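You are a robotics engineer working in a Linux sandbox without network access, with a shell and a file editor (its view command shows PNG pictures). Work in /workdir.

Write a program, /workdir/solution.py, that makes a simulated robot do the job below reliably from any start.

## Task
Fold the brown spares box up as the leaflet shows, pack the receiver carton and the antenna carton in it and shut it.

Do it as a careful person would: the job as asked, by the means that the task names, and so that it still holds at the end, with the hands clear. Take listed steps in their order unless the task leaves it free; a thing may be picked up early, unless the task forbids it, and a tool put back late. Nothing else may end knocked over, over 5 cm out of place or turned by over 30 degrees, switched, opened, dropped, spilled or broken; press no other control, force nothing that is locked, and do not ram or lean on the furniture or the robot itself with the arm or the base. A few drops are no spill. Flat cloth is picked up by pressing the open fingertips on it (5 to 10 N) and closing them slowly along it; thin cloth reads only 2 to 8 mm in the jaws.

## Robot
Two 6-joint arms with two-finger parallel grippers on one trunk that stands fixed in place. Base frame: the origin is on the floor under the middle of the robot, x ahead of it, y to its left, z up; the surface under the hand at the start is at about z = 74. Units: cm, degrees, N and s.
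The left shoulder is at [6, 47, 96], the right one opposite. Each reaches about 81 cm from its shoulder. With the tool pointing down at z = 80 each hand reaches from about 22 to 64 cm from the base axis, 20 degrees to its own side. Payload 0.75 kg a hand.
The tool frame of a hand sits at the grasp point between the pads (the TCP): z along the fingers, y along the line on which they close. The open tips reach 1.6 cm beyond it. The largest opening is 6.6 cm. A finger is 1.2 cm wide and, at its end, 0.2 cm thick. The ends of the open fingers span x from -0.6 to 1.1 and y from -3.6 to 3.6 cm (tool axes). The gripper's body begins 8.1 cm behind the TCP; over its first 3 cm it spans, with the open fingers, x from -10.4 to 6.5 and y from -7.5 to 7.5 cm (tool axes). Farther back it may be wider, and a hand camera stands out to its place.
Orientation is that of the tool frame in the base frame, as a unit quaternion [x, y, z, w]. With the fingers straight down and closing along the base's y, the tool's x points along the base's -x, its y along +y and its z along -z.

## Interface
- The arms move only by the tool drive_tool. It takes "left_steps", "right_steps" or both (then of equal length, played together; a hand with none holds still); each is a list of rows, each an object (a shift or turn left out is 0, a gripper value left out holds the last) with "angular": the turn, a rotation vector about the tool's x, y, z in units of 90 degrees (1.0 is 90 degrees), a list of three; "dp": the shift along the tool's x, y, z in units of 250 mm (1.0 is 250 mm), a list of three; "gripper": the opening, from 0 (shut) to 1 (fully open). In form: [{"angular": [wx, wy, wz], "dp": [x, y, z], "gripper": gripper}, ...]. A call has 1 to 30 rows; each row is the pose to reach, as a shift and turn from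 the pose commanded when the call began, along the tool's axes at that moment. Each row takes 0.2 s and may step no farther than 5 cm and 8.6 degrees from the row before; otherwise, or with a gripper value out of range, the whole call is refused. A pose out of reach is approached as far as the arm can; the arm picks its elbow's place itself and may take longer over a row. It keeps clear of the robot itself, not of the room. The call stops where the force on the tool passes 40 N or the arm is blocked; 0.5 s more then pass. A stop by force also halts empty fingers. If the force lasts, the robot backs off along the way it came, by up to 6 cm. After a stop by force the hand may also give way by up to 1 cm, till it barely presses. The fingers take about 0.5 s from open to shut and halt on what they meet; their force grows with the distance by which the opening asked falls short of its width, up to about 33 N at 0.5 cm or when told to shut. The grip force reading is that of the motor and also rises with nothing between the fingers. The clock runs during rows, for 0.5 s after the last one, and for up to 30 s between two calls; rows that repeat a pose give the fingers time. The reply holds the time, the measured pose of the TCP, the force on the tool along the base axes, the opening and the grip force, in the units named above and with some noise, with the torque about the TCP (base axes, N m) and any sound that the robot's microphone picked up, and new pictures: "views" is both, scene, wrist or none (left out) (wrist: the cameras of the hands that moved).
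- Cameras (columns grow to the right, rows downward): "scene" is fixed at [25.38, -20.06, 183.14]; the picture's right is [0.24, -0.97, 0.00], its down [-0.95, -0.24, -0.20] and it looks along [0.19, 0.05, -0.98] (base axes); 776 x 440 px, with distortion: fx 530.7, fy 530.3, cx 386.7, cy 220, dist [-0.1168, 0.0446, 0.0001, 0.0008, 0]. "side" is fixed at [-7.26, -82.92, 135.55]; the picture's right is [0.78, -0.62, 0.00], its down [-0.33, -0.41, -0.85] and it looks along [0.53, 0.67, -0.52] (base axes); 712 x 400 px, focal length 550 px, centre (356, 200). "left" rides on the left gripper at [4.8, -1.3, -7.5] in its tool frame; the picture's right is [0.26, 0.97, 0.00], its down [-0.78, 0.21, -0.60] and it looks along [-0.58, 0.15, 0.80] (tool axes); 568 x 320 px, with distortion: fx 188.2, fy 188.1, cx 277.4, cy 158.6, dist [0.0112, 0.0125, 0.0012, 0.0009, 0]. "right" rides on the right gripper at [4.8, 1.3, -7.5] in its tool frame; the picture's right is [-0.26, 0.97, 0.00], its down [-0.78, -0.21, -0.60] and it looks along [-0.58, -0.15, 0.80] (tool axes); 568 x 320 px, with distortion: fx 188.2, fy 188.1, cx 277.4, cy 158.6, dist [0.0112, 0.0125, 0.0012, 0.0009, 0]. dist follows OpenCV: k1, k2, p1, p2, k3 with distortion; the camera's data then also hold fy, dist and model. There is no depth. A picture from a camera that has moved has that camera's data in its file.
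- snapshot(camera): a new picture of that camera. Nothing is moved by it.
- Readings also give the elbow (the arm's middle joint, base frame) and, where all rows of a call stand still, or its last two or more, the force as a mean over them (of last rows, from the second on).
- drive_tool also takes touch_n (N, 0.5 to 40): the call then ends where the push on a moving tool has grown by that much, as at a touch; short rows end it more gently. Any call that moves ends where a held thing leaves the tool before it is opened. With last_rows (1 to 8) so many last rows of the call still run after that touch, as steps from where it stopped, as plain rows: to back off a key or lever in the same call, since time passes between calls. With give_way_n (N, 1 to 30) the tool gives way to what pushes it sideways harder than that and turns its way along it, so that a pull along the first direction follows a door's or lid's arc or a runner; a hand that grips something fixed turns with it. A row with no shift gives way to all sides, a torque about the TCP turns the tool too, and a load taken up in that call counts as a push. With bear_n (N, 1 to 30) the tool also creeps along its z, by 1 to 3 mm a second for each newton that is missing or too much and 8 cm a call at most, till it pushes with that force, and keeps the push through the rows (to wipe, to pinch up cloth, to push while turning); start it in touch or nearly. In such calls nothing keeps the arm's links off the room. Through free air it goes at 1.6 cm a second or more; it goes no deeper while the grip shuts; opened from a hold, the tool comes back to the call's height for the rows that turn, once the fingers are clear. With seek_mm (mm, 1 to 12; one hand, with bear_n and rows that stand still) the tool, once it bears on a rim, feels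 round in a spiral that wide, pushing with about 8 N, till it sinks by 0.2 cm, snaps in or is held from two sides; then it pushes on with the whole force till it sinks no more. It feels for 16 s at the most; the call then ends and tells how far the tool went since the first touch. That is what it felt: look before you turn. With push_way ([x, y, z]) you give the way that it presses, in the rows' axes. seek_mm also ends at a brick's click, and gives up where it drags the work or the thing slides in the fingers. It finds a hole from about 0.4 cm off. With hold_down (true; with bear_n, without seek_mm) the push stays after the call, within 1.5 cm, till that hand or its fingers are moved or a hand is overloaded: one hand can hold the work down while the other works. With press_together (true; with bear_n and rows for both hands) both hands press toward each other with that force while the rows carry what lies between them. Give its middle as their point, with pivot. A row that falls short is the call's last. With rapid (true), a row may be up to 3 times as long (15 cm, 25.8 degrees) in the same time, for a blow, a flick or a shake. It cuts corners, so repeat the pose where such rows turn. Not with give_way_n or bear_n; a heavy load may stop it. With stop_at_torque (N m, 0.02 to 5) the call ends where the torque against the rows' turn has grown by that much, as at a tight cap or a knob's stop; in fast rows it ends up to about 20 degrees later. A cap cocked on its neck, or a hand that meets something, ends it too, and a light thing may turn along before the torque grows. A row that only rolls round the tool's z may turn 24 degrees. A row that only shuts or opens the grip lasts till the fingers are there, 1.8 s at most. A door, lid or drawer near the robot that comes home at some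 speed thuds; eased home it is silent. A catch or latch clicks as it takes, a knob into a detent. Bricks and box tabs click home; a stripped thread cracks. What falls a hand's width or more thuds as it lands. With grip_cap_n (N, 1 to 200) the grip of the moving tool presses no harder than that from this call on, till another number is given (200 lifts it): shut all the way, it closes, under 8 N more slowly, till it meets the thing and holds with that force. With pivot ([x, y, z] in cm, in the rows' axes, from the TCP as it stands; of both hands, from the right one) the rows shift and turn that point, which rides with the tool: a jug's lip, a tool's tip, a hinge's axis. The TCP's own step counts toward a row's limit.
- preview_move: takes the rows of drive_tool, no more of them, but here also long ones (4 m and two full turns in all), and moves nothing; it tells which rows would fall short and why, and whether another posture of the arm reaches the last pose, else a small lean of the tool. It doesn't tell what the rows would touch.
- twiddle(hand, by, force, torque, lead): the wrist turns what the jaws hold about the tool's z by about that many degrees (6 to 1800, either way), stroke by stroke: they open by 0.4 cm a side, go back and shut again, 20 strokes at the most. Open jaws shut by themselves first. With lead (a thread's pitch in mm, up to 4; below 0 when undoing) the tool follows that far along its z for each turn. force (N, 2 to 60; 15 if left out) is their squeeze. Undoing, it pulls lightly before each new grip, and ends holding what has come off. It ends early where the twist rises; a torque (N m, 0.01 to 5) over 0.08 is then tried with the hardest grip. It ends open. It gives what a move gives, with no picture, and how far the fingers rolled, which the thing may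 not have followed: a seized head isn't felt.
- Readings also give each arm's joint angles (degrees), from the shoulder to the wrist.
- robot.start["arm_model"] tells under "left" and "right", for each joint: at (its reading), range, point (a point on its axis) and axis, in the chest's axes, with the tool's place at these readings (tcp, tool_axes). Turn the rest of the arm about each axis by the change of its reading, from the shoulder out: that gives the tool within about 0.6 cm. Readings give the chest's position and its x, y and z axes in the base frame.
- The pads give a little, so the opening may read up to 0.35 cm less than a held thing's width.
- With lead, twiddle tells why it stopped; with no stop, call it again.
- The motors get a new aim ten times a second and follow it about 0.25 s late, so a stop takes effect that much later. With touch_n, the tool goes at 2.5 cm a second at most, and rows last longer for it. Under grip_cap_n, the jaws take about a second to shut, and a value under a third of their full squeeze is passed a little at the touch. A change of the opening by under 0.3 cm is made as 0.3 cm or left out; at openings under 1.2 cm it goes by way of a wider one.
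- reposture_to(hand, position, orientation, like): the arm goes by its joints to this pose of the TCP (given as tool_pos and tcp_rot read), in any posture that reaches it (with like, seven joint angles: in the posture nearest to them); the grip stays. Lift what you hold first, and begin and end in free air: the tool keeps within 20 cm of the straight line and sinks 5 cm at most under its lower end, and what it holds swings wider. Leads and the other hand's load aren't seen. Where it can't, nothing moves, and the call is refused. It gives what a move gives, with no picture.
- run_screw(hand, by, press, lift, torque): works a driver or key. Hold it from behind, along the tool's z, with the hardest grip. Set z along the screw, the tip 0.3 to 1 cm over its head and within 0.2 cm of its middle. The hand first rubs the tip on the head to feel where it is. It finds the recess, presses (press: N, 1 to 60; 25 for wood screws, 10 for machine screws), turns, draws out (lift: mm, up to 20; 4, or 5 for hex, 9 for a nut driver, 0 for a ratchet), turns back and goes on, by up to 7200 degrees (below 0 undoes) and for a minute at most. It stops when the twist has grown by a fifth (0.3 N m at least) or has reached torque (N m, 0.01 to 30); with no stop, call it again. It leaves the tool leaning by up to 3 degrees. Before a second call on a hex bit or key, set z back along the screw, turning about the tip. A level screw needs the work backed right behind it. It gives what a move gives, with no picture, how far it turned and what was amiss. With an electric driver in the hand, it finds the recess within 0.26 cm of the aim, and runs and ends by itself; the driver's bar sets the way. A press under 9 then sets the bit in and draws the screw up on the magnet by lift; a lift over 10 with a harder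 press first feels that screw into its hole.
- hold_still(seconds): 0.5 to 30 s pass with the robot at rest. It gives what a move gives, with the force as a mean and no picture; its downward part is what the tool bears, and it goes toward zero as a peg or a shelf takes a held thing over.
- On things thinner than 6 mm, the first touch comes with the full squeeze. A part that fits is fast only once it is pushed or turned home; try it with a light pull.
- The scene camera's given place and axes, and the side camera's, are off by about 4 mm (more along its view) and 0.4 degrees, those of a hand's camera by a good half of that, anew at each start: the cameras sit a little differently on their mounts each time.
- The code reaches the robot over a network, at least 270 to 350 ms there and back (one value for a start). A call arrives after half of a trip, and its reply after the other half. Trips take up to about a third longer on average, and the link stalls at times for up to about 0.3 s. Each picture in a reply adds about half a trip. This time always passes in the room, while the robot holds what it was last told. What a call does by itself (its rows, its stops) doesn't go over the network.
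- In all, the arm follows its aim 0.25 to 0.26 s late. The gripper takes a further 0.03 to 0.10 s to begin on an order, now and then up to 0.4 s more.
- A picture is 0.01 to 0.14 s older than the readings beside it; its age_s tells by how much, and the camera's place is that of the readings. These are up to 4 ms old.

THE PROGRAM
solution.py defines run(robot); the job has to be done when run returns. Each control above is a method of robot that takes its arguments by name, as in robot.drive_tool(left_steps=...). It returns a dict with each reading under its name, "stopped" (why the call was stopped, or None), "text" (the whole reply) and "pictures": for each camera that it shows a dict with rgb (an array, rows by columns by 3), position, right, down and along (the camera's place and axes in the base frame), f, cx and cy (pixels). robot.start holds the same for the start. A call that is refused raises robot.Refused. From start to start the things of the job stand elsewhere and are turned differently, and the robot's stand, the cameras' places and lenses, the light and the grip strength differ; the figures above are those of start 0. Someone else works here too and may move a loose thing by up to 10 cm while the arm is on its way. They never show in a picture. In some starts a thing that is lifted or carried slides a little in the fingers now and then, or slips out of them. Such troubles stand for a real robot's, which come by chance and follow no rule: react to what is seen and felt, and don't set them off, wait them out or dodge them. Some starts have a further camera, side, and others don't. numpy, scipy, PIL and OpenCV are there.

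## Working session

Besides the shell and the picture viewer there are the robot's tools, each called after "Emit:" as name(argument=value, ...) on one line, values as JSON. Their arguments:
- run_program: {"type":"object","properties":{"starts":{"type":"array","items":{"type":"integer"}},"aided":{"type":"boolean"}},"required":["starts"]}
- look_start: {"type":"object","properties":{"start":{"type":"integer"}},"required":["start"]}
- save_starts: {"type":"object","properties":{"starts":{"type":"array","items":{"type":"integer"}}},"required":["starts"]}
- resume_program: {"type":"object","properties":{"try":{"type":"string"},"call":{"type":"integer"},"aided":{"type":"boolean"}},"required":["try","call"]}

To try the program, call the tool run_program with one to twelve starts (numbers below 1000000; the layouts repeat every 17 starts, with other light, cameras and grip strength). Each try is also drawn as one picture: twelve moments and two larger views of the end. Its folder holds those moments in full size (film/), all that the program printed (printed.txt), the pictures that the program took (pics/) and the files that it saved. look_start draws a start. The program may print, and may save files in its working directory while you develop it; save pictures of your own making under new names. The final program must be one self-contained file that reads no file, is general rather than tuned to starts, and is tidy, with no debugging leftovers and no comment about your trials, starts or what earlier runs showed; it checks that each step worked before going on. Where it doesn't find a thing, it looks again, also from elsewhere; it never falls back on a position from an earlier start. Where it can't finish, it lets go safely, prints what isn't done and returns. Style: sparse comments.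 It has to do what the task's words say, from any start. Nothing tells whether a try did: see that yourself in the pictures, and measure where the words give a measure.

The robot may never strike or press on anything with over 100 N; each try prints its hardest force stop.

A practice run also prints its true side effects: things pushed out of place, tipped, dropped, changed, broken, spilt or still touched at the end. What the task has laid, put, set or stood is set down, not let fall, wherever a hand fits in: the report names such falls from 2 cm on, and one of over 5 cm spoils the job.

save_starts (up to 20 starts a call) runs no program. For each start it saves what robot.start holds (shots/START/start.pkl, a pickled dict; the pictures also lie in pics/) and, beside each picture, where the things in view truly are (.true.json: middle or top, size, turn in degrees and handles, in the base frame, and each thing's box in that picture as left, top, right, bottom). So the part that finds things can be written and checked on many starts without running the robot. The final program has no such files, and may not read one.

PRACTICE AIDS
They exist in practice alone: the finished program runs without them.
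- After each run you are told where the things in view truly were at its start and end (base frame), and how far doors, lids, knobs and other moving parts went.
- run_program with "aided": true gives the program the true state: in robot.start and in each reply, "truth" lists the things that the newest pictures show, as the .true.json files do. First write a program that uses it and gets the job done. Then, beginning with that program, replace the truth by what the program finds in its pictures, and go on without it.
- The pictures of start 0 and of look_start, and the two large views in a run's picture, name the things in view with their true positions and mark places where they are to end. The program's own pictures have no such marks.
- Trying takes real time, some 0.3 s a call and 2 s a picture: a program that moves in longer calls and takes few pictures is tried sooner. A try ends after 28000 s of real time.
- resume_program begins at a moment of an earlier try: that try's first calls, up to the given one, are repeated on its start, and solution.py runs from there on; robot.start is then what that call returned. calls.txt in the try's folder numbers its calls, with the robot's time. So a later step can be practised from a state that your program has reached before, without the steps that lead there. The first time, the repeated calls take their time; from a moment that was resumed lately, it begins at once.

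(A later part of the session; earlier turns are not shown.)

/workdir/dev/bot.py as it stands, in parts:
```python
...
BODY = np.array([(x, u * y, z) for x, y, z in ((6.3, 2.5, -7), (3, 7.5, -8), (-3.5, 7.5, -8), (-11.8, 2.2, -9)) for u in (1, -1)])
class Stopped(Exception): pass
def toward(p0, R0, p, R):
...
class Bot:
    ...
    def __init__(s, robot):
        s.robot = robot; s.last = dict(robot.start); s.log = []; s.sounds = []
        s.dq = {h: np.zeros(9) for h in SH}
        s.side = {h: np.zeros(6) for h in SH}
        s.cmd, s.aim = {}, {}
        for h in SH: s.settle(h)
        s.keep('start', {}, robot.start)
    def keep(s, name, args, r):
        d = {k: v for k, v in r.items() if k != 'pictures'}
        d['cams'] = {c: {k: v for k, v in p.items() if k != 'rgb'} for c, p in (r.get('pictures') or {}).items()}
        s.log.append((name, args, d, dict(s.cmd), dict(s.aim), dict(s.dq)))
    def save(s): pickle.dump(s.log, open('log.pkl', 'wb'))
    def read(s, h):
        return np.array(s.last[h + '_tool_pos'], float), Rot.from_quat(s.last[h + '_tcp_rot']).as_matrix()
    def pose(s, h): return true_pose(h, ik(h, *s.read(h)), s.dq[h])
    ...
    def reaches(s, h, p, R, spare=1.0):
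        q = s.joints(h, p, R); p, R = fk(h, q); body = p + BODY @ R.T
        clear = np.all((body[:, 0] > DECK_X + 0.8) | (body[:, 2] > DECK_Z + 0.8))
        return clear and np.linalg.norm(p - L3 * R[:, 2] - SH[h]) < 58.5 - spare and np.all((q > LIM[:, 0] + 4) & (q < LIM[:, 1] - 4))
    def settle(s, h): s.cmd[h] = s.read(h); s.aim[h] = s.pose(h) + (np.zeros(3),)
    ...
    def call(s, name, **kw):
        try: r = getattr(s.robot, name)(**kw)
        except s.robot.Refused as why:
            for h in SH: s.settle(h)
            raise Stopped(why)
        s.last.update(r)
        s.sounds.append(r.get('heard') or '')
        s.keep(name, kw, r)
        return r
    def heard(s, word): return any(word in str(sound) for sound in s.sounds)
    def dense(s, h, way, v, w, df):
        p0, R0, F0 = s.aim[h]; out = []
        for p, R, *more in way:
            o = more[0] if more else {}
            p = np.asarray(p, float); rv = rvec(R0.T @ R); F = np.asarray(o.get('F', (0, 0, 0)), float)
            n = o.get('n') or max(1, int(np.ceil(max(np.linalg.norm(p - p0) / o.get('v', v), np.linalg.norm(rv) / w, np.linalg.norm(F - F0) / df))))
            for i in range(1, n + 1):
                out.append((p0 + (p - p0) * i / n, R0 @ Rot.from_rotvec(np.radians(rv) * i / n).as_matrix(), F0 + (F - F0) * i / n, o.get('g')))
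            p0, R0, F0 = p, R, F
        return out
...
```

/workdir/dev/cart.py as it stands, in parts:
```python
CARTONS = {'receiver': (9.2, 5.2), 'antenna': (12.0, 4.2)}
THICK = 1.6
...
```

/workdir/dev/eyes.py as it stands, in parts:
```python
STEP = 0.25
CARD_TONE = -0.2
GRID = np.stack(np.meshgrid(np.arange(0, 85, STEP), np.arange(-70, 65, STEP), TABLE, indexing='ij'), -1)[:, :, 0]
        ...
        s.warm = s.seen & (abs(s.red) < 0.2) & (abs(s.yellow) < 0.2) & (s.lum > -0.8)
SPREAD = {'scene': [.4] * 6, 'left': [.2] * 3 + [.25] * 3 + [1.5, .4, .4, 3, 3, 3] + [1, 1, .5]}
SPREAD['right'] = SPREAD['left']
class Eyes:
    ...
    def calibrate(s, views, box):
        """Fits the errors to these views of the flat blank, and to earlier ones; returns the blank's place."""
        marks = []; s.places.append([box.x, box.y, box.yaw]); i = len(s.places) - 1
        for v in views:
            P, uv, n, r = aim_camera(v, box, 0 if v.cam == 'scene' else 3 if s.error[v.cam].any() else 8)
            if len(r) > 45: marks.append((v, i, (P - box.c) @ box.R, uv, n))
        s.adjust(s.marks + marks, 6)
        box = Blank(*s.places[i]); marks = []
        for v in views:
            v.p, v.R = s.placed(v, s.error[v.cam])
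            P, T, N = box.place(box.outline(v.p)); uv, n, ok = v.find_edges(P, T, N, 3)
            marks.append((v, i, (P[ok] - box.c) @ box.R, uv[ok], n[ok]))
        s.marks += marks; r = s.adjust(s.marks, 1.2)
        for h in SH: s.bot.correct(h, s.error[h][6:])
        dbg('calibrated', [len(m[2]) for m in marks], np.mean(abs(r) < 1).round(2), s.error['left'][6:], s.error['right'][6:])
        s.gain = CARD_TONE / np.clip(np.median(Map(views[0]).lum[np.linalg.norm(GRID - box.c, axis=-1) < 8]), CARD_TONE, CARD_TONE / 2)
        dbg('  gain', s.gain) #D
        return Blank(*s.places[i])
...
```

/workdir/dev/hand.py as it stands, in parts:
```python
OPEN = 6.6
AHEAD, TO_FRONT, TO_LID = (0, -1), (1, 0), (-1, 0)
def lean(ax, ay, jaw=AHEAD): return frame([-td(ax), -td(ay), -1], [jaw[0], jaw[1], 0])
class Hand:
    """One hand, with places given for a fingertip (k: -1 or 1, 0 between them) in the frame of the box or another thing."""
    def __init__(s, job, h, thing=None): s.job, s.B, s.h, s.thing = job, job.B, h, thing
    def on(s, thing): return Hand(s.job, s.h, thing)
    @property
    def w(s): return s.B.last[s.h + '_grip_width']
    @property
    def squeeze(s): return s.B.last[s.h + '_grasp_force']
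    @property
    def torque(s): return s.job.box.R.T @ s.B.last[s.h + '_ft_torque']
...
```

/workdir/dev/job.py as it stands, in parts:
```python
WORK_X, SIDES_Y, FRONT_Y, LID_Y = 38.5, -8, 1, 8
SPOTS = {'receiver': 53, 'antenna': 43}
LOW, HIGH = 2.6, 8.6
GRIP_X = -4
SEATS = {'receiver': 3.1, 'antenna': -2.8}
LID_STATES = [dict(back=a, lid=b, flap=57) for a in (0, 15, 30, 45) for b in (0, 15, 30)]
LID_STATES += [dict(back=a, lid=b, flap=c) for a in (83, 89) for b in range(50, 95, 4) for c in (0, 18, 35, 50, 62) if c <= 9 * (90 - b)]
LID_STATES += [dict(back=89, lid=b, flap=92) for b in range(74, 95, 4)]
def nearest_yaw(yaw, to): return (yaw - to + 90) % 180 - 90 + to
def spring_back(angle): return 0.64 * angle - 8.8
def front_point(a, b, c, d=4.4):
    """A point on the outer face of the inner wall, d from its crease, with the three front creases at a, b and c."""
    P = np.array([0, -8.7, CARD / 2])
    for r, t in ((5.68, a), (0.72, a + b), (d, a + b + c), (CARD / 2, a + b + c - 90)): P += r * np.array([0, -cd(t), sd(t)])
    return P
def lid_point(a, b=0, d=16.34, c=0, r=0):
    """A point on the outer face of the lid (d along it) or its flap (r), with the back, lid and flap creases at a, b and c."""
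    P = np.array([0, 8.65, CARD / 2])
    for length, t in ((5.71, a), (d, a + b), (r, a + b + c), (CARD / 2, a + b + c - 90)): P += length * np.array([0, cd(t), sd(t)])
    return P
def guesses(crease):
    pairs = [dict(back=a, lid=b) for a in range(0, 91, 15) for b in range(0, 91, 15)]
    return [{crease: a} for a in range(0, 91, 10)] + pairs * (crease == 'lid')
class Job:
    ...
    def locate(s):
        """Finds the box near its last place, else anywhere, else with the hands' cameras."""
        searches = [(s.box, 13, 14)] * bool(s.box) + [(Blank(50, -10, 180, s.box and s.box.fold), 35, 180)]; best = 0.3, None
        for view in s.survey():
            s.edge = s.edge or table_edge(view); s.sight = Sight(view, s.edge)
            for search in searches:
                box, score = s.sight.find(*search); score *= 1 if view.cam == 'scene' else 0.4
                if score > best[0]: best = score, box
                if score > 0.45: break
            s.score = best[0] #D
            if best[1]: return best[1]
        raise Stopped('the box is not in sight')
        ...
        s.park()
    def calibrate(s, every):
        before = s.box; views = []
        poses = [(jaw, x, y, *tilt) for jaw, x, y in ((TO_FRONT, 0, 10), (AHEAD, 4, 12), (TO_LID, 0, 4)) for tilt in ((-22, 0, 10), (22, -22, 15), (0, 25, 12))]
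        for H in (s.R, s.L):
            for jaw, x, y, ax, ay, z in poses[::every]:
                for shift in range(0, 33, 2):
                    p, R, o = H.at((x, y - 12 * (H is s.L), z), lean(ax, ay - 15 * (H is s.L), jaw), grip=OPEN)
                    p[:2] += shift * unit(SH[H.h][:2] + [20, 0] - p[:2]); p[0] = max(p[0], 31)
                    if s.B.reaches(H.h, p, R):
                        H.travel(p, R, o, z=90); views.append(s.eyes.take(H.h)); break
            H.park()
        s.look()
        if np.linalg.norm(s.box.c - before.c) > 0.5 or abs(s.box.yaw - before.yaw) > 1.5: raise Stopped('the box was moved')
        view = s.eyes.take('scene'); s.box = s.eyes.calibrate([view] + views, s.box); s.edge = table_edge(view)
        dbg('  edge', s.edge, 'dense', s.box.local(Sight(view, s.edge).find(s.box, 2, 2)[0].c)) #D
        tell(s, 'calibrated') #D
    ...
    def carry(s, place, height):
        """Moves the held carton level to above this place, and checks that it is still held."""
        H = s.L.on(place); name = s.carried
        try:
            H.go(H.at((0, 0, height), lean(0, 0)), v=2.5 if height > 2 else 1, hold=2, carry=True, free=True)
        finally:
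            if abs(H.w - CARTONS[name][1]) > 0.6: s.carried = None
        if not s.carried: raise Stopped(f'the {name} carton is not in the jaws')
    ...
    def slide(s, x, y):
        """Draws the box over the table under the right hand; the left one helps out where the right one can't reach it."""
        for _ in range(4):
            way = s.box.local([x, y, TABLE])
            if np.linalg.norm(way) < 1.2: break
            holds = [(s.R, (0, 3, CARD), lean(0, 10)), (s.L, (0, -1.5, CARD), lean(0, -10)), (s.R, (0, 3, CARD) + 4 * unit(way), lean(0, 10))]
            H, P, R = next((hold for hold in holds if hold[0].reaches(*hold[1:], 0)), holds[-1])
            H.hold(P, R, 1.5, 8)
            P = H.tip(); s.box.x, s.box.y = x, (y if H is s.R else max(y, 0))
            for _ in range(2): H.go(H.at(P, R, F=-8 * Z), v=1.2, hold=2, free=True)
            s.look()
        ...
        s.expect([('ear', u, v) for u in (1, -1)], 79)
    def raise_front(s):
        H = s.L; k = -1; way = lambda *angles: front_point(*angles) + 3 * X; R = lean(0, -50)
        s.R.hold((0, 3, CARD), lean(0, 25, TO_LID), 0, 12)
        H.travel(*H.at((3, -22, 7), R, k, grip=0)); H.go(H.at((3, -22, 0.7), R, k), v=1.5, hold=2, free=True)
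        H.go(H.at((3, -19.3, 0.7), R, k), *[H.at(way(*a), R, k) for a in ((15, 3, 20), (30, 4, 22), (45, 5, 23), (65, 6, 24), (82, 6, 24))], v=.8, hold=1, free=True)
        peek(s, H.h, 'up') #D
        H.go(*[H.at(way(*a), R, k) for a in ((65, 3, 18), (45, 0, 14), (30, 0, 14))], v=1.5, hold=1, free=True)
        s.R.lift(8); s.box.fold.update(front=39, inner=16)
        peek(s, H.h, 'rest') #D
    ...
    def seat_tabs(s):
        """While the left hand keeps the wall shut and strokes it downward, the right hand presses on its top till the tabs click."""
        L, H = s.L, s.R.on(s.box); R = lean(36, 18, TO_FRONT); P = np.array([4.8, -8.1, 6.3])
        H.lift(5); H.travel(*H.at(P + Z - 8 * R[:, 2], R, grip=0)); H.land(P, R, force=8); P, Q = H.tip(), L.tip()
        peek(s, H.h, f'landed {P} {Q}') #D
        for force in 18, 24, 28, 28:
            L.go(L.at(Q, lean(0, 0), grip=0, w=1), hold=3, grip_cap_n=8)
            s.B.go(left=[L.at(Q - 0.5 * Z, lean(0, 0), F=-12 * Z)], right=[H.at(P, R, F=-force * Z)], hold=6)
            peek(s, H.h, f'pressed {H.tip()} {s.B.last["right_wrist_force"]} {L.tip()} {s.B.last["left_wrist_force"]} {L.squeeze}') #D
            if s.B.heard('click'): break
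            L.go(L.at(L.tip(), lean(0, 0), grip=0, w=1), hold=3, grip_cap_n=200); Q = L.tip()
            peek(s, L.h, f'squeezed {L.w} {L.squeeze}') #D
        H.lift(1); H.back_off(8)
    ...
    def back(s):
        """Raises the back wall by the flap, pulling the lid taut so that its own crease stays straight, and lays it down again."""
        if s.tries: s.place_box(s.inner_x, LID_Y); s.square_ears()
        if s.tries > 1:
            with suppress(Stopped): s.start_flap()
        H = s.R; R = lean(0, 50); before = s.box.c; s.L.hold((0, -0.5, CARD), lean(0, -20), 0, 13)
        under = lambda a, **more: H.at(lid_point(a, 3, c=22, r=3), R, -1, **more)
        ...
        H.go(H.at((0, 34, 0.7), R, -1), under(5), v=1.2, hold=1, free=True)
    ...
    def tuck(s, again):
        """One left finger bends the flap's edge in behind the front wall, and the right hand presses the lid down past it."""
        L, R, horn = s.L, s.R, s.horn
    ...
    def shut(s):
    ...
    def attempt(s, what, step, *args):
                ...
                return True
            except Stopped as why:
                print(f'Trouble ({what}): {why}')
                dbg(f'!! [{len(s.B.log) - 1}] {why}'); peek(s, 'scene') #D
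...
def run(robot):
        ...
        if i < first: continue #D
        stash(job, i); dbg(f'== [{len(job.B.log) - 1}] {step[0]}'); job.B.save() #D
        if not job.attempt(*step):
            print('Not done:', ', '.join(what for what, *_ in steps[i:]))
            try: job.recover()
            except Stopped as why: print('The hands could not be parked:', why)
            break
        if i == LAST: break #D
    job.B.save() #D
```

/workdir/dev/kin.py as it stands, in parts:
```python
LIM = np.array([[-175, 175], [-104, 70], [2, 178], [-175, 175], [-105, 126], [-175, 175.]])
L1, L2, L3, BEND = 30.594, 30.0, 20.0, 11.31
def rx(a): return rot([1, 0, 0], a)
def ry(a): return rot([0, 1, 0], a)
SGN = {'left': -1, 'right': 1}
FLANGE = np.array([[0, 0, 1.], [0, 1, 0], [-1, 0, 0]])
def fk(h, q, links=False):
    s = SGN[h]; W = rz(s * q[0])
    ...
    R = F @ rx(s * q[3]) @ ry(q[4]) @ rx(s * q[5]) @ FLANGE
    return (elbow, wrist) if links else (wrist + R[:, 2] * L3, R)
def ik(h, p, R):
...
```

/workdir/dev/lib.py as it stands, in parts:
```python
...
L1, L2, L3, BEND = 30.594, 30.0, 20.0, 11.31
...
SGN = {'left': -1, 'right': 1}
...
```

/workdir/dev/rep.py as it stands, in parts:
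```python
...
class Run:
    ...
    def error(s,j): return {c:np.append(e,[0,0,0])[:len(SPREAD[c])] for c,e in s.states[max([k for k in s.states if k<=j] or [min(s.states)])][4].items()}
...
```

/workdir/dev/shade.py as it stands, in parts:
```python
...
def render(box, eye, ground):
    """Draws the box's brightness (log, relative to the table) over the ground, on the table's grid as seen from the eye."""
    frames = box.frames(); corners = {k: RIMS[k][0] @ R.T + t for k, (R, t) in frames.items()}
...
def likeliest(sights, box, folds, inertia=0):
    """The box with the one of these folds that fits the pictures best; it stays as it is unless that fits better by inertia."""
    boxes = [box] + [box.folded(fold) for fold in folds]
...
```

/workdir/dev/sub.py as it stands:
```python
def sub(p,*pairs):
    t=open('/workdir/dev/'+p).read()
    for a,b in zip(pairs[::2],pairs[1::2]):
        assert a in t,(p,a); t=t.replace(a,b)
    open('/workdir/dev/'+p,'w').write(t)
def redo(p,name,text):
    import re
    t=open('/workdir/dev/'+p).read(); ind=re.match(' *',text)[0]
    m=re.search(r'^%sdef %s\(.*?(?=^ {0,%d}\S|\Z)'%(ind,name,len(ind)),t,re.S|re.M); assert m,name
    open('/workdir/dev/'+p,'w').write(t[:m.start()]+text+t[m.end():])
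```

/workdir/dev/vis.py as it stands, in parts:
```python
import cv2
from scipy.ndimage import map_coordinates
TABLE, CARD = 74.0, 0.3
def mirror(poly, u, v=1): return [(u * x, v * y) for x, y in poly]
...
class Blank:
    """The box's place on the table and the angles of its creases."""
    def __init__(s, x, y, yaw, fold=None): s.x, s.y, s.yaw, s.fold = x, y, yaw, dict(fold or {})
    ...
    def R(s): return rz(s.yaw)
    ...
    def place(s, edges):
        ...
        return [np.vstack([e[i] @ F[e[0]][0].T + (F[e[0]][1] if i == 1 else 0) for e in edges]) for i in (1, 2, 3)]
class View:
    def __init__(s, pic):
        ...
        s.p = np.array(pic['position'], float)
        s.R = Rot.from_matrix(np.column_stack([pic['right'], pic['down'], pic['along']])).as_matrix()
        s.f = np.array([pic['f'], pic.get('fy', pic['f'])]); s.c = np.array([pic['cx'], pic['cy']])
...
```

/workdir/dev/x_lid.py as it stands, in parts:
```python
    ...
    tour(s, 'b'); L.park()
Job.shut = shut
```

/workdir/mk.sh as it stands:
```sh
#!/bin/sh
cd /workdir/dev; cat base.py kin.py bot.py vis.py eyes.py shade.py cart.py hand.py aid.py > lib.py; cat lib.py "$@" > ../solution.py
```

```bash
cd /workdir; mkdir -p dev/bak80; cp dev/{base,kin,bot,vis,eyes,shade,cart,hand,aid,job}.py dev/bak80/; python3 - <<'EOF'
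import sys,re; sys.path.insert(0,'/workdir/dev')
from sub import *
def doc(p,name,text,cls=None):
    t=open('/workdir/dev/'+p).read(); at=t.index('class '+cls) if cls else 0
    m=re.compile(r'^( *)(def %s\(.*?\):|class %s(?:\(.*?\))?:)(.*)\n'%(name,name),re.M).search(t,at); assert m,name
    ind=m[1]+'    '; rest=m[3].strip()
    new=f'{m[1]}{m[2]}\n{ind}"""{text}"""\n'+(f'{ind}{rest}\n' if rest and rest!='pass' else '')
    open('/workdir/dev/'+p,'w').write(t[:m.start()]+new+t[m.end():])
open('/workdir/dev/base.py','w').write('''"""Folds the spares box, packs the receiver and antenna cartons in it and shuts it.

Units are cm, degrees and N. In the box's frame the origin is the middle of its floor, y points to the lid and z up;
once the box lies square, x points to the robot. Signs u and v pick a panel by its side along x and y.
"""
import re
from contextlib import suppress
import cv2
import numpy as np
from scipy.ndimage import map_coordinates
from scipy.spatial.transform import Rotation
import pickle, glob #D
np.set_printoptions(precision=2, suppress=True, linewidth=170) #D
## Geometry
X, Y, Z = np.eye(3)
def sd(a): return np.sin(np.radians(a))
def cd(a): return np.cos(np.radians(a))
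def td(a): return np.tan(np.radians(a))
def unit(v): return np.asarray(v, float) / np.linalg.norm(v)
def turn(v): return Rotation.from_rotvec(np.radians(v)).as_matrix()
def rvec(R): return np.degrees(Rotation.from_matrix(R).as_rotvec())
def rot(axis, a): return turn(a * unit(axis))
def rx(a): return turn(a * X)
def ry(a): return turn(a * Y)
def rz(a): return turn(a * Z)
def frame(z, y):
    z = unit(z); y = unit(np.asarray(y, float) - np.dot(y, z) * z)
    return np.column_stack([np.cross(y, z), y, z])
''')
sub('kin.py','''LIM = np''','''## The arms
SH = {'left': np.array([6., 47, 96]), 'right': np.array([6., -47, 96])}
LIM = np''','''def rx(a): return rot([1, 0, 0], a)
def ry(a): return rot([0, 1, 0], a)
''','','def fk(h, q, links=False):','def fk(h, q):','return (elbow, wrist) if links else (wrist + R[:, 2] * L3, R)','return wrist + R[:, 2] * L3, R')
t=open('/workdir/dev/bot.py').read(); head,rest=t.split('class Stopped',1)
open('/workdir/dev/bot.py','w').write('class Stopped'+rest)
sub('kin.py','def fk(h, q):','''# Per joint: the lag by friction in degrees, and the stiffness in N m per radian.
PLAY = np.array([.2, .52, .46, .25, .12, .2])
STIFF = np.array([73, 250, 220, 75, 95, 16.])
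# The robot's own deck, and the corners of the gripper's body (tool axes) that have to clear it.
DECK_X, DECK_Z = 18, 83.3
BODY = np.array([(x, u * y, z) for x, y, z in ((6.3, 2.5, -7), (3, 7.5, -8), (-3.5, 7.5, -8), (-11.8, 2.2, -9)) for u in (1, -1)])
def fk(h, q):''')
doc('kin.py','fk',"The tool's place and axes at these joint angles."); doc('kin.py','ik',"The joint angles for this pose of the tool.")
doc('bot.py','Stopped',"A step can't go on as planned.")
sub('bot.py','Rot.from_quat','Rotation.from_quat','Rot.from_rotvec(np.radians(rv) * i / n).as_matrix()','turn(rv * i / n)',
 "s.last = dict(robot.start); s.log = []; s.sounds = []\n","s.last = dict(robot.start); s.sounds = []\n        s.log = [] #D\n",
 "s.keep('start', {}, robot.start)\n","s.keep('start', {}, robot.start) #D\n","def keep(s, name, args, r):\n","def keep(s, name, args, r): #D\n",
 "if k != 'pictures'}\n","if k != 'pictures'} #D\n","or {}).items()}\n","or {}).items()} #D\n","dict(s.dq)))\n","dict(s.dq))) #D\n","'wb'))\n","'wb')) #D\n","s.keep(name, kw, r)\n","s.keep(name, kw, r) #D\n",
 "raise Stopped(why)\n","raise Stopped(why) from why\n",
 "            out.append((p0 + (p - p0) * i / n, R0 @ turn(rv * i / n), F0 + (F - F0) * i / n, o.get('g')))","            part = i / n; out.append((p0 + (p - p0) * part, R0 @ turn(rv * part), F0 + (F - F0) * part, o.get('g')))",
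 "n = o.get('n') or max(1, int(np.ceil(max(np.linalg.norm(p - p0) / o.get('v', v), np.linalg.norm(rv) / w, np.linalg.norm(F - F0) / df))))",
 "needed = np.linalg.norm([p - p0, rv, F - F0], axis=1) / [o.get('v', v), w, df]\n            n = o.get('n') or max(1, int(np.ceil(needed.max())))",
 "return clear and np.linalg.norm(p - L3 * R[:, 2] - SH[h]) < 58.5 - spare and np.all(","near = np.linalg.norm(p - L3 * R[:, 2] - SH[h]) < 58.5 - spare\n        return clear and near and np.all(")
doc('bot.py','dense',"Cuts a way of (place, axes, options) into rows of (place, axes, force, grip).")
doc('bot.py','order',"The pose to command so that the tool comes to this pose and pushes with this force.")
doc('bot.py','go',"""Moves the hands along their ways, by at most v cm, w degrees and df N a row, and then holds for some rows.

        With free, the hands end in free air or press lightly, so that their readings tell where they are.
        """)
sub('vis.py','''import cv2
from scipy.ndimage import map_coordinates
TABLE''','''## The box
TABLE''','Rot.from_matrix','Rotation.from_matrix','class View:','## Cameras\nclass View:',
'"""The box\'s place on the table and the angles of its creases."""','"""The box\'s place on the table and the angles of its creases; also serves as a carton\'s place."""')
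doc('vis.py','frames',"Per panel, the turn and shift that take its flat outline to the base frame.")
doc('vis.py','place',"The places, directions and outward normals of an outline's points in the base frame.")
doc('vis.py','View',"A picture with its camera's pose and lens.")
sub('eyes.py',"s.error['right'][6:])\n","s.error['right'][6:]) #D\n","STEP = 0.25\n","# The table's plane as a grid, and the card's brightness (log) against the table.\nSTEP = 0.25\n",
"SPREAD = {","# Expected errors: a camera's shift and turn, then the arm's joint offsets and the shift of its foot.\nSPREAD = {")
sub('shade.py','RAYS =','## Matching the box with pictures\nRAYS =')
doc('shade.py','summit',"Where the parabola through three neighbouring values peaks.")
doc('shade.py','table_edge',"The x of the table's near edge.")
sub('cart.py','CARTONS =','## Finding the cartons\nCARTONS =')
sub('hand.py','OPEN = 6.6\n','## Hands\nOPEN = 6.6\nDOWN = frame(-Z, Y)\n# Lines on which the jaws may close, in the box\'s frame.\n')
doc('hand.py','lean',"Tool axes with the fingers down and the hand leaning by these angles toward x and y.")
doc('hand.py','at',"The waypoint that puts a fingertip at this place with the jaws w apart, pushing with F.")
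doc('hand.py','travel',"Goes up, across and down to a waypoint.")
doc('hand.py','land',"Sets a fingertip gently on the card and presses.")
sub('job.py','WORK_X, SIDES_Y','## The job\n# Where the box is laid for its sides, its front and its lid, so that both arms reach it.\nWORK_X, SIDES_Y',
"SPOTS =","# The y at which the cartons wait, and their y in the box.\nSPOTS =","LOW, HIGH = 2.6, 8.6\nGRIP_X = -4\nSEATS = {'receiver': 3.1, 'antenna': -2.8}\n",
"SEATS = {'receiver': 3.1, 'antenna': -2.8}\n# Heights for carrying a carton over the table and over a wall.\nLOW, HIGH = 2.6, 8.6\n# Where along the front wall the left hand grips it.\nGRIP_X = -4\n# How the lid may stand: open, nearly shut with its flap outside, or with its flap inside.\n",
"except Stopped as why:\n                print","except (Stopped, ValueError, cv2.error) as why:\n                print",
"""            break
        if i == LAST: break #D
    job.B.save() #D""","""            job.B.save() #D
            return
        if i == LAST: break #D
    job.B.save() #D
    print('The box is folded, packed and shut.')""")
doc('job.py','Job',"The steps of the job. Each checks its result, raises Stopped if it failed, and can be begun again.")
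doc('job.py','inner_x',"The box's x for work on its far side: as near as the table's edge allows.")
doc('job.py','spring_back',"The angle at which a crease comes to rest after it was bent this far.")
doc('job.py','calibrate',"Looks at the flat blank from many sides with each hand, to learn where arms and cameras truly are.")
doc('job.py','side',"Lifts a side by its edge and bends it well past upright, so that it stays standing.")
doc('job.py','ear',"Sweeps an ear inward with a fingertip, from one angle of its crease to another.")
doc('job.py','raise_front',"Breaks the front wall's crease, while the right hand pins the floor.")
doc('job.py','over',"Gets a fingertip under a started panel and bends it over to the angle top.")
doc('job.py','attempt',"Does a step; after trouble it lets go, looks at the box again and repeats it.")
EOF
./mk.sh job.py; python3 -c "import solution"; grep -n "Rot\b\|Slerp" solution.py | head; python3 - <<'EOF'
import ast,collections
src='\n'.join(l for f in 'base kin bot vis eyes shade cart hand job'.split() for l in open(f'/workdir/dev/{f}.py').read().split('\n') if not l.endswith('#D'))
T=ast.parse(src)
def short(f): 
    ns={n.id for n in ast.walk(f) if isinstance(n,ast.Name) and isinstance(n.ctx,ast.Store)}|{a.arg for a in ast.walk(f) if isinstance(a,ast.arg)}
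    return ' '.join(sorted(n for n in ns if len(n)<=2 and n not in ('s','_','x','y','z','i','j')))
for n in T.body:
    if isinstance(n,ast.FunctionDef): print(n.name+':',short(n),end='; ')
    if isinstance(n,ast.ClassDef):
        print('\n['+n.name+']',end=' ')
        for f in n.body:
            if isinstance(f,ast.FunctionDef) and short(f): print(f.name+':',short(f),end='; ')
        print()
EOF
```

```text
sd: a; cd: a; td: a; unit: v; turn: v; rvec: R; rot: a; rx: a; ry: a; rz: a; frame: ; fk: F R W h q; ik: M R a az b d h n p q1 q2 q3 q4 q5; true_pose: R h p q; jac: J R R2 d h p p2 q; 
[Stopped] 
toward: R R0 p p0; 
[Bot] __init__: h; read: h; pose: h; joints: R h p; reaches: R h p q; settle: h; correct: dq h; call: h kw r; dense: F F0 R R0 df h n o p p0 rv v w; order: F F0 J R R0 dq dt h p p0 q q0; send: F R R0 h p p0; resync: h; go: df h r v w; 
mirror: u v; band: w0 w1 y0 y1; rim: a b c n; covers: Q a k n; rim_points: P a b k m n p; 
[Blank] W: p; local: P; holds: P; moved: P; frames: F H R a k n t; depth: F P R d e k m t; outline: F N P R T d k t; place: F e; 

[View] project: P Q R k k1 k2 k3 p p1 p2 r; sample: uv; normals: N P T n t uv; find_edges: L N P T a b c d hi lo n t uv; 
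solve: J e r w; aim_camera: N P R R0 T a b c n ok r t uv; cell: P; 
[Map] __init__: C L uv; 

[Eyes] __init__: c p; placed: R e p v; take: R p v; calibrate: N P T h n ok r uv v; adjust: P b n r uv v; 
shadow: C; render: C N R a k m n t; slopes: G; summit: a b c; table_edge: M; 
[Sight] __init__: M; shifted: G S h r w; find: a; 
likeliest: b; tint_of: M; search_carton: M P Q S a b c; neighbour: u; lean: ax ay; 
[Hand] __init__: h; tip: R k p; at: F P R k o w; reaches: P R; go: kw; travel: R R0 a b n o p p0 q qa qb up; land: P R f k; hold: P R w; lift: R dz p; back_off: R p; let_go: R p; 
nearest_yaw: to; spring_back: ; front_point: P a b c d r t; lid_point: P a b c d r t; guesses: a b; 
[Job] survey: H; look: k; angle: k; recover: H; calibrate: H R ax ay o p; find_carton: c; approach: R a b c; fetch: H R c; carry: H; drag: H a c; set_down: H P R; slide: H P R; square: H P R a b h; pinch: H N P a k w; side: H R a k r u; ear: H P R a e n r t u v; ears: H u v; raise_front: H R a k; stand_front: H R; front: H u w; brace: H R at f n w; straddle: P b c d; roll: H at w; seat_tabs: H L P Q R; square_ears: u; back: H P R a; over: H P R a k r; wing: u; flap: a d; seated: c; pack: at; rear: H R t; take_lid: H a b d; cup: P; watch_lid: b; tuck: L R; shut: L R T; attempt: k; 
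run: ; 
```

```bash
cd /workdir; python3 - <<'EOF'
import sys; sys.path.insert(0,'/workdir/dev')
from sub import *
sub('job.py','A point on the outer face of the inner wall, d from its crease, with the three front creases at a, b and c.','A point on the outer face of the inner wall, with the three front creases at these angles.',
 'A point on the outer face of the lid (d along it) or its flap (r), with the back, lid and flap creases at a, b and c.','A point on the outer face of the lid or of its flap, with the three back creases at these angles.')
sub('hand.py','with the jaws w apart, pushing with F.','with the jaws at this width, and pushes there.',
 'One hand, with places given for a fingertip (k: -1 or 1, 0 between them) in the frame of the box or another thing.','One hand, guided by a fingertip (-1 or 1, 0 for their middle) in the frame of the box or of another thing.')
sub('bot.py','by at most v cm, w degrees and df N a row, and then holds for some rows.','by at most step cm, swing degrees and ramp N a row, then holds still.')
EOF
cat > dev/tidy.py <<'EOF'
import ast,io,re,tokenize,builtins,symtable,sys
WIDTH=116
src='\n'.join(l for f in 'base kin bot vis eyes shade cart hand job'.split() for l in open(f'/workdir/dev/{f}.py').read().rstrip('\n').split('\n') if not l.endswith('#D'))
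src=re.sub(r'^(#.*)$',lambda m:'COMMENT(%r)'%m[1],src,flags=re.M)+'\n'
def M(t): return dict(p.split(':') for p in t.split())
GLOBAL=M('sd:sin cd:cos td:tan rvec:rotvec fk:forward ik:inverse jac:jacobian SH:SHOULDER LIM:JOINT_RANGE L1:UPPER_ARM L2:FOREARM L3:TOOL SGN:MIRROR STIFF:STIFFNESS')
ATTR=M('B:bot L:left R:axes h:arm c:centre W:point w:opening p:eye dq:error q:joints f:focal cam:camera')
CLS={'Job':M('H:hand R:axes P:point k:finger a:angle c:carton w:width L:left h:arm'),
     'Hand':M('h:arm R:axes P:point k:finger w:width F:push o:options p:place kw:options f:push R0:axes0 p0:place0'),
     'Bot':M('h:arm R:axes p:place R0:axes0 p0:place0 F:push F0:push0 r:reply kw:arguments v:step w:swing df:ramp o:options n:rows rv:twist'),
     'Eyes':M('v:view h:arm cam:camera e:error'),'Blank':M('k:panel'),'Sight':M('M:table')}
FUN={k:M(v) for k,v in {'Job.look':'k:crease','Job.angle':'k:crease','Job.attempt':'k:crease','Job.approach':'a:goal b:further','Job.square':'b:box a:yaw','Job.pinch':'N:push',
 'Job.side':'r:radius','Job.over':'r:radius','Job.ear':'e:along n:across r:radius t:height','Job.brace':'f:force n:rows','Job.straddle':'b:top c:inner d:along',
 'Job.seat_tabs':'H:right Q:grasp','Job.flap':'d:shift','Job.rear':'t:angle','Job.take_lid':'a:back b:lid d:along','Job.watch_lid':'b:box','Job.tuck':'R:right','Job.shut':'R:right T:axes',
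 'Job.calibrate':'o:options p:place','Job.raise_front':'a:creases','Bot.correct':'dq:error','Bot.order':'dq:change dt:torque','Eyes.__init__':'c:camera p:spread','Eyes.adjust':'b:box',
 'front_point':'a:front b:top c:inner d:along r:length t:angle P:point','lid_point':'a:back b:lid d:on_lid c:flap r:on_flap t:angle P:point','guesses':'a:angle b:other',
 'fk':'h:arm s:sign','ik':'h:arm s:sign','true_pose':'h:arm','jac':'h:arm','covers':'k:panel','rim_points':'k:panel','render':'k:panel','table_edge':'M:table','tint_of':'M:table','search_carton':'M:table',
 'sd':'a:angle','cd':'a:angle','td':'a:angle','rx':'a:angle','ry':'a:angle','rz':'a:angle','rot':'a:angle'}.items()}
KEYW={'go':M('v:step w:swing df:ramp'),'lid_point':M('c:flap r:on_flap'),'project':{}, None:M('w:width F:push n:rows')}
KEYS=M('g:grip F:push n:rows v:step')
T=ast.parse(src); lines=src.split('\n'); edits=[]
def edit(n,old,new,end=False):
    l,c=(n.end_lineno,n.end_col_offset-len(old)) if end else (n.lineno,n.col_offset)
    assert lines[l-1][c:c+len(old)]==old,(l,old,lines[l-1]); edits.append((l,c,old,new))
def scope(f,cls):
    m={**GLOBAL}
    if isinstance(f,ast.FunctionDef):
        loc={n.id for n in ast.walk(f) if isinstance(n,ast.Name) and isinstance(n.ctx,ast.Store)}|{a.arg for a in ast.walk(f) if isinstance(a,ast.arg)}
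        want={**({'s':'self'} if cls else {}),**CLS.get(cls,{}),**FUN.get((cls+'.' if cls else '')+f.name,{})}
        assert not loc&set(GLOBAL); m.update({k:v for k,v in want.items() if k in loc})
        if not cls and f.name in GLOBAL: edits.append((f.lineno,f.col_offset+4,f.name,GLOBAL[f.name]))
    used={n.id for n in ast.walk(f) if isinstance(n,ast.Name)}|{a.arg for a in ast.walk(f) if isinstance(a,ast.arg)}
    new=[m.get(u,u) for u in used]; assert len(set(new))==len(new),(cls,getattr(f,'name',0),[u for u in new if new.count(u)>1])
    for n in ast.walk(f):
        if isinstance(n,ast.Name) and n.id in m: edit(n,n.id,m[n.id])
        if isinstance(n,ast.arg) and n.arg in m: edit(n,n.arg,m[n.arg])
        if isinstance(n,ast.Attribute):
            own=isinstance(n.value,ast.Name) and n.value.id=='s'
            to='right' if own and cls=='Job' and n.attr=='R' else 'slack' if own and cls=='Bot' and n.attr=='side' else ATTR.get(n.attr)
            if to: edit(n,n.attr,to,True)
        if isinstance(n,ast.Call):
            k=KEYW.get(getattr(n.func,'attr',getattr(n.func,'id',None)),KEYW[None])
            for a in n.keywords:
                if a.arg in k: edit(a,a.arg,k[a.arg])
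        if isinstance(n,ast.Constant):
            if cls in('Bot','Hand') and n.value in KEYS: edit(n,repr(n.value),repr(KEYS[n.value]))
            if isinstance(n.value,float):
                t=lines[n.lineno-1][n.col_offset:n.end_col_offset]
                if t[0]=='.' or t[-1]=='.': edit(n,t,repr(n.value))
for n in T.body:
    if isinstance(n,ast.ClassDef):
        for f in n.body:
            if isinstance(f,ast.FunctionDef) and f.name in ATTR: edits.append((f.lineno,f.col_offset+4,f.name,ATTR[f.name]))
            scope(f,n.name)
    else: scope(n,None)
for l,c,old,new in sorted(set(edits),reverse=True): lines[l-1]=lines[l-1][:c]+new+lines[l-1][c+len(old):]
src='\n'.join(lines); T=ast.parse(src)
def seg(n): return re.sub(r'\s*\n\s*',' ',ast.get_source_segment(src,n))
def between(a,b,c,d):
    t=lines[a-1:c]; t[-1]=t[-1][:d]; t[0]=t[0][b:]; return re.sub(r'\s*\n\s*',' ','\n'.join(t)).strip()
def wrap(text,ind):
    if len(ind+text)<=WIDTH: return [ind+text]
    toks=[t for t in tokenize.generate_tokens(io.StringIO(text).readline) if t.string.strip()]
    stack=[]; cuts=[]; infs=0
    for i,t in enumerate(toks):
        s=t.string; name=tokenize.tok_name[t.type]; infs+=(name=='FSTRING_START')-(name=='FSTRING_END'); spaced=i and toks[i-1].end[1]<t.start[1]
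        if stack and spaced and (not infs or name=='FSTRING_START'):
            rank=0 if s=='for' else 1 if toks[i-1].string==',' else 0.5 if s=='if' else 2 if s in('else','or','and') else 3 if s in('|','&','+','-') else 4 if s in('*','/','@','<','>') else None
            if rank is not None and not (rank==1 and stack[-1][1]): cuts.append((len(stack),rank,t.start[1],stack[-1][0]))
        if infs: continue
        if stack and s in('for','lambda'): stack[-1][1]=True
        if stack and s in('in',':'): stack[-1][1]=False
        if t.type==tokenize.OP and s in '([{': stack.append([t.end[1],False])
        if t.type==tokenize.OP and s in ')]}': stack.pop()
    def best(parts):
        start,col=parts[-1]
        if col+len(text)-start<=WIDTH: return 0,parts
        if len(parts)>5: return 1e9,parts
        res=[(1e9,parts)]
        for depth,rank,at,opened in cuts:
            if at>start and col+at-1-start<=WIDTH:
                s0,c0=[p for p in parts if p[0]<=opened][-1]
                cost,out=best(parts+[(at,c0+opened-s0)]); res.append((cost+30+12*depth+3*rank+(WIDTH-(col+at-start))/25,out))
        return min(res)
    cost,parts=best([(0,len(ind))])
    if cost>1e8: print('LONG',len(ind+text),text); return [ind+text]
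    return [' '*c+text[a:b].rstrip() for (a,c),(b,_) in zip(parts,parts[1:]+[(None,0)])]
out=[]
def isdoc(n): return isinstance(n,ast.Expr) and isinstance(n.value,ast.Constant)
def iscomment(n): return isinstance(n,ast.Expr) and isinstance(n.value,ast.Call) and getattr(n.value.func,'id','')=='COMMENT'
def blank(k):
    while out and out[-1]=='': out.pop()
    out.extend(['']*k)
def block(body,ind):
    prev=None
    for n in body:
        isdef=isinstance(n,(ast.FunctionDef,ast.ClassDef)); lam=isinstance(n,ast.Assign) and isinstance(n.value,ast.Lambda); gap=2 if not ind else 1
        if prev is not None and (isdef or lam or prev=='def'): blank(gap)
        elif prev is not None and not ind and iscomment(n): blank(2 if n.value.args[0].value.startswith('##') else 1)
        elif prev=='doc' and not ind: blank(1)
        elif isinstance(n,ast.Import) and n.names[0].name=='cv2': blank(1)
        prev='def' if isdef or lam else 'doc' if isdoc(n) else 'other'
        if iscomment(n):
            t=n.value.args[0].value
            if t.startswith('##'): out.append(('# --- '+t[3:]+' ').ljust(80,'-')); prev='doc'
            else: out.append(t)
        elif isdoc(n): out.extend((ind+ast.get_source_segment(src,n)).split('\n'))
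        elif lam:
            out.extend(wrap(f'def {seg(n.targets[0])}({seg(n.value)[7:].split(": ")[0]}):',ind)); out.extend(wrap('return '+seg(n.value.body),ind+'    '))
        elif hasattr(n,'body'): compound(n,ind)
        elif isinstance(n,ast.Return) and isinstance(n.value,ast.List) and len(seg(n))>400:
            out.append(ind+'return ['); out.extend(ind+'    '+seg(e)+',' for e in n.value.elts); out.append(ind+']')
        else: out.extend(wrap(seg(n),ind))
def compound(n,ind):
    for d in getattr(n,'decorator_list',[]): out.append(ind+'@'+seg(d))
    f=n.body[0]; fl,fc=(f.decorator_list[0].lineno,0) if getattr(f,'decorator_list',0) else (f.lineno,f.col_offset)
    out.extend(wrap(between(n.lineno,n.col_offset,fl,fc),ind)); block(n.body,ind+'    ')
    for h in getattr(n,'handlers',[]): compound(h,ind)
    e=getattr(n,'orelse',[])
    if e and isinstance(e[0],ast.If) and seg(e[0]).startswith('elif'): compound(e[0],ind)
    elif e: out.append(ind+'else:'); block(e,ind+'    ')
    if getattr(n,'finalbody',0): out.append(ind+'finally:'); block(n.finalbody,ind+'    ')
block(T.body,''); text='\n'.join(out)+'\n'
class Norm(ast.NodeTransformer):
    def visit_Expr(s,n): return None if iscomment(n) else s.generic_visit(n)
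    def visit_Assign(s,n):
        if isinstance(n.value,ast.Lambda): return ast.FunctionDef(n.targets[0].id,n.value.args,[ast.Return(n.value.body)],[])
        return s.generic_visit(n)
assert ast.dump(Norm().visit(T))==ast.dump(ast.parse(text))
top=symtable.symtable(text,'s','exec'); known={s.get_name() for s in top.get_symbols() if s.is_assigned() or s.is_imported() or s.is_namespace()}|set(dir(builtins)); seen=set()
def check(t):
    for s in t.get_symbols():
        if s.is_global() and s.is_referenced():
            seen.add(s.get_name())
            if s.get_name() not in known: print('UNDEFINED',t.get_name(),s.get_name())
        if t.get_type()=='function' and s.is_local() and not s.is_referenced() and s.get_name() not in('_','.0') and not any(s.get_name() in c.get_identifiers() for c in t.get_children()): print('unused',t.get_name(),s.get_name())
    for c in t.get_children(): check(c)
check(top); print('never used:',known-set(dir(builtins))-seen)
attrs={n.attr for n in ast.walk(ast.parse(text)) if isinstance(n,ast.Attribute) and isinstance(n.ctx,ast.Load)}
print('methods never used:',[f.name for c in T.body if isinstance(c,ast.ClassDef) for f in c.body if isinstance(f,ast.FunctionDef) and f.name not in attrs and f.name[0]!='_'])
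for i,l in enumerate(out):
    if len(l)>120: print('>120',i+1,l.strip()[:60])
open('/workdir/dev/final.py','w').write(text); print(len(out),'lines')
EOF
python3 dev/tidy.py
```

```text
unused go step
unused go swing
unused go ramp
unused mirror u
unused mirror v
unused depth self
unused place edges
unused place F
unused place i
unused sample self
unused find_edges t
unused find_edges line
unused aim_camera t
unused placed self
unused likeliest sights
unused likeliest inertia
unused search_carton end
unused ear self
unused raise_front way
unused flap close
unused watch_lid doubt
never used: {'_', 'a', 'n', 'rim_points', 'rim', 'run', 'b'}
methods never used: []
>120 631 """Draws the box's brightness (log, relative to the table) o
>120 716 """The box with the one of these folds that fits the picture
>120 1174 """Draws the box over the table under the right hand; the le
>120 1448 """While the left hand keeps the wall shut and strokes it do
>120 1483 """Raises the back wall by the flap, pulling the lid taut so
>120 1667 """One left finger bends the flap's edge in behind the front
1757 lines
```

```bash
cd /workdir; python3 - <<'EOF'
import sys; sys.path.insert(0,'/workdir/dev')
from sub import *
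sub('shade.py',"Draws the box's brightness (log, relative to the table) over the ground, on the table's grid as seen from the eye.","Draws the box's brightness (log, against the table) on the table's grid, as seen from the eye.",
 "The box with the one of these folds that fits the pictures best; it stays as it is unless that fits better by inertia.","The box with the fold that fits the pictures best; a change has to fit better by inertia.")
sub('job.py',"Draws the box over the table under the right hand; the left one helps out where the right one can't reach it.","Draws the box over the table under the right hand, or under the left one where only that reaches it.",
 "While the left hand keeps the wall shut and strokes it downward, the right hand presses on its top till the tabs click.","The left hand strokes the shut wall downward and the right one presses on its top, till the tabs click.",
 "Raises the back wall by the flap, pulling the lid taut so that its own crease stays straight, and lays it down again.","Raises the back wall by the flap, with the lid pulled taut and straight, and lays it down again.",
 "One left finger bends the flap's edge in behind the front wall, and the right hand presses the lid down past it.","A left finger bends the flap in behind the front wall, and the right hand presses the lid down past it.")
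EOF
python3 dev/tidy.py | grep -v unused; sed -n '1,24p;108,262p' dev/final.py
```

```text
never used: {'n', 'b', 'run', 'a', 'rim_points', 'rim', '_'}
methods never used: []
1757 lines
"""Folds the spares box, packs the receiver and antenna cartons in it and shuts it.

Units are cm, degrees and N. In the box's frame the origin is the middle of its floor, y points to the lid and z up;
once the box lies square, x points to the robot. Signs u and v pick a panel by its side along x and y.
"""

import re
from contextlib import suppress

import cv2
import numpy as np
from scipy.ndimage import map_coordinates
from scipy.spatial.transform import Rotation


# --- Geometry -----------------------------------------------------------------

X, Y, Z = np.eye(3)


def sin(angle):
    return np.sin(np.radians(angle))


    q4 = np.degrees(np.arccos(np.clip(M[0, 0], -1, 1)))
    q3 = np.degrees(np.arctan2(M[1, 0], -M[2, 0]))
    q5 = np.degrees(np.arctan2(M[0, 1], M[0, 2]))
    return np.array([sign * az, q1, q2, sign * q3, q4, sign * q5])


def true_pose(arm, q, error):
    """The tool's pose at these readings; error holds six joint offsets and the shift of the arm's foot."""
    p, R = forward(arm, q + error[:6])
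    return p + error[6:], R


def jacobian(arm, q):
    p, R = forward(arm, q)
    J = np.zeros((6, 6))
    for j in range(6):
        d = np.zeros(6)
        d[j] = 0.01
        p2, R2 = forward(arm, q + d)
        J[:3, j] = (p2 - p) / 100 / np.radians(0.01)
        J[3:, j] = rotvec(R2 @ R.T) / 0.01
    return J


class Stopped(Exception):
    """A step can't go on as planned."""


def toward(p0, R0, p, R):
    """As much of the way to the second pose as one row may go."""
    swing = rotvec(R0.T @ R)
    part = 1 / max(1, np.linalg.norm(p - p0) / 4.95, np.linalg.norm(swing) / 8.5)
    return p0 + part * (p - p0), R0 @ turn(part * swing)


class Bot:
    """Moves the arms in true coordinates: joint errors, play and give are allowed for."""

    def __init__(self, robot):
        self.robot = robot
        self.last = dict(robot.start)
        self.sounds = []
        self.error = {arm: np.zeros(9) for arm in SHOULDER}
        self.slack = {arm: np.zeros(6) for arm in SHOULDER}
        self.cmd, self.aim = {}, {}
        for arm in SHOULDER:
            self.settle(arm)

    def read(self, arm):
        return np.array(self.last[arm + '_tool_pos'],
                        float), Rotation.from_quat(self.last[arm + '_tcp_rot']).as_matrix()

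    def pose(self, arm):
        return true_pose(arm, inverse(arm, *self.read(arm)), self.error[arm])

    def joints(self, arm, place, axes):
        return inverse(arm, place - self.error[arm][6:], axes) - self.error[arm][:6]

    def reaches(self, arm, place, axes, spare=1.0):
        q = self.joints(arm, place, axes)
        place, axes = forward(arm, q)
        body = place + BODY @ axes.T
        clear = np.all((body[:, 0] > DECK_X + 0.8) | (body[:, 2] > DECK_Z + 0.8))
        near = np.linalg.norm(place - TOOL * axes[:, 2] - SHOULDER[arm]) < 58.5 - spare
        return clear and near and np.all((q > JOINT_RANGE[:, 0] + 4) & (q < JOINT_RANGE[:, 1] - 4))

    def settle(self, arm):
        self.cmd[arm] = self.read(arm)
        self.aim[arm] = self.pose(arm) + (np.zeros(3),)

    def correct(self, arm, error):
        self.aim[arm] = true_pose(arm, self.joints(arm, *self.aim[arm][:2]), error) + self.aim[arm][2:]
        self.error[arm] = error

    def call(self, name, **arguments):
        try:
            reply = getattr(self.robot, name)(**arguments)
        except self.robot.Refused as why:
            for arm in SHOULDER:
                self.settle(arm)
            raise Stopped(why) from why
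        self.last.update(reply)
        self.sounds.append(reply.get('heard') or '')
        return reply

    def heard(self, word):
        return any(word in str(sound) for sound in self.sounds)

    def dense(self, arm, way, step, swing, ramp):
        """Cuts a way of (place, axes, options) into rows of (place, axes, force, grip)."""
        place0, axes0, push0 = self.aim[arm]
        out = []
        for place, axes, *more in way:
            options = more[0] if more else {}
            place = np.asarray(place, float)
            twist = rotvec(axes0.T @ axes)
            push = np.asarray(options.get('push', (0, 0, 0)), float)
            needed = np.linalg.norm([place - place0, twist, push - push0], axis=1) / [options.get('step', step),
                                                                                      swing, ramp]
            rows = options.get('rows') or max(1, int(np.ceil(needed.max())))
            for i in range(1, rows + 1):
                part = i / rows
                out.append((place0 + (place - place0) * part, axes0 @ turn(twist * part),
                            push0 + (push - push0) * part, options.get('grip')))
            place0, axes0, push0 = place, axes, push
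        return out

    def order(self, arm, place, axes, push):
        """The pose to command so that the tool comes to this pose and pushes with this force."""
        place0, axes0, push0 = self.aim[arm]
        q0 = self.joints(arm, place0, axes0)
        q = self.joints(arm, place, axes)
        J = jacobian(arm, q)[:3]
        change = q - q0
        torque = J.T @ (push - push0)
        self.slack[arm] = np.clip(self.slack[arm] + change / 0.15
                                  + np.degrees(torque / STIFFNESS) / 0.3 * (np.abs(change) < 0.1), -1, 1)
        self.aim[arm] = (place, axes, push)
        return forward(arm, q + PLAY * self.slack[arm] + np.degrees(J.T @ push / STIFFNESS))

    def send(self, ways, **options):
        """Plays these rows in one call; gives the reply, and per hand the state after each row."""
        states = {arm: [] for arm in ways}
        for arm, way in ways.items():
            place0, axes0 = self.cmd[arm]
            rows = options[arm + '_steps'] = []
            for place, axes, push, grip in way:
                place, axes = self.cmd[arm] = toward(*self.cmd[arm], *self.order(arm, place, axes, push))
                rows.append({'dp': (axes0.T @ (place - place0) / 25).tolist(),
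                             'angular': (rotvec(axes0.T @ axes) / 90).tolist()})
                if grip is not None:
                    rows[-1]['gripper'] = float(grip)
                states[arm].append((self.cmd[arm], self.aim[arm], self.slack[arm]))
        return self.call('drive_tool', **options), states

    def resync(self, arm, part):
        """Takes this part of the gap between aim and reading to be an error in the pose that is thought commanded."""
        self.cmd[arm] = forward(arm, inverse(arm, *self.cmd[arm])
                                + part * (inverse(arm, *self.read(arm)) - self.joints(arm, *self.aim[arm][:2])))

    def go(self, step=3.0, swing=6.0, ramp=4.0, hold=0, left=None, right=None, free=False, carry=False, **options):
        """Moves the hands along their ways, by at most step cm, swing degrees and ramp N a row, then holds still.

        With free, the hands end in free air or press lightly, so that their readings tell where they are.
        """
        ways = {arm: self.dense(arm, way, step, swing, ramp) for arm, way in (('left', left), ('right', right))
                if way}
        total = max(map(len, ways.values())) + hold
        done = 0
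        for way in ways.values():
            way += [way[-1]] * (total - len(way))
        while done < total:
            reply, states = self.send({arm: way[done:done + 24] for arm, way in ways.items()}, **options)
            short = re.findall(r'(left|right) hand out of reach.*?row (\d+)', reply['text'])
            played = 24
```

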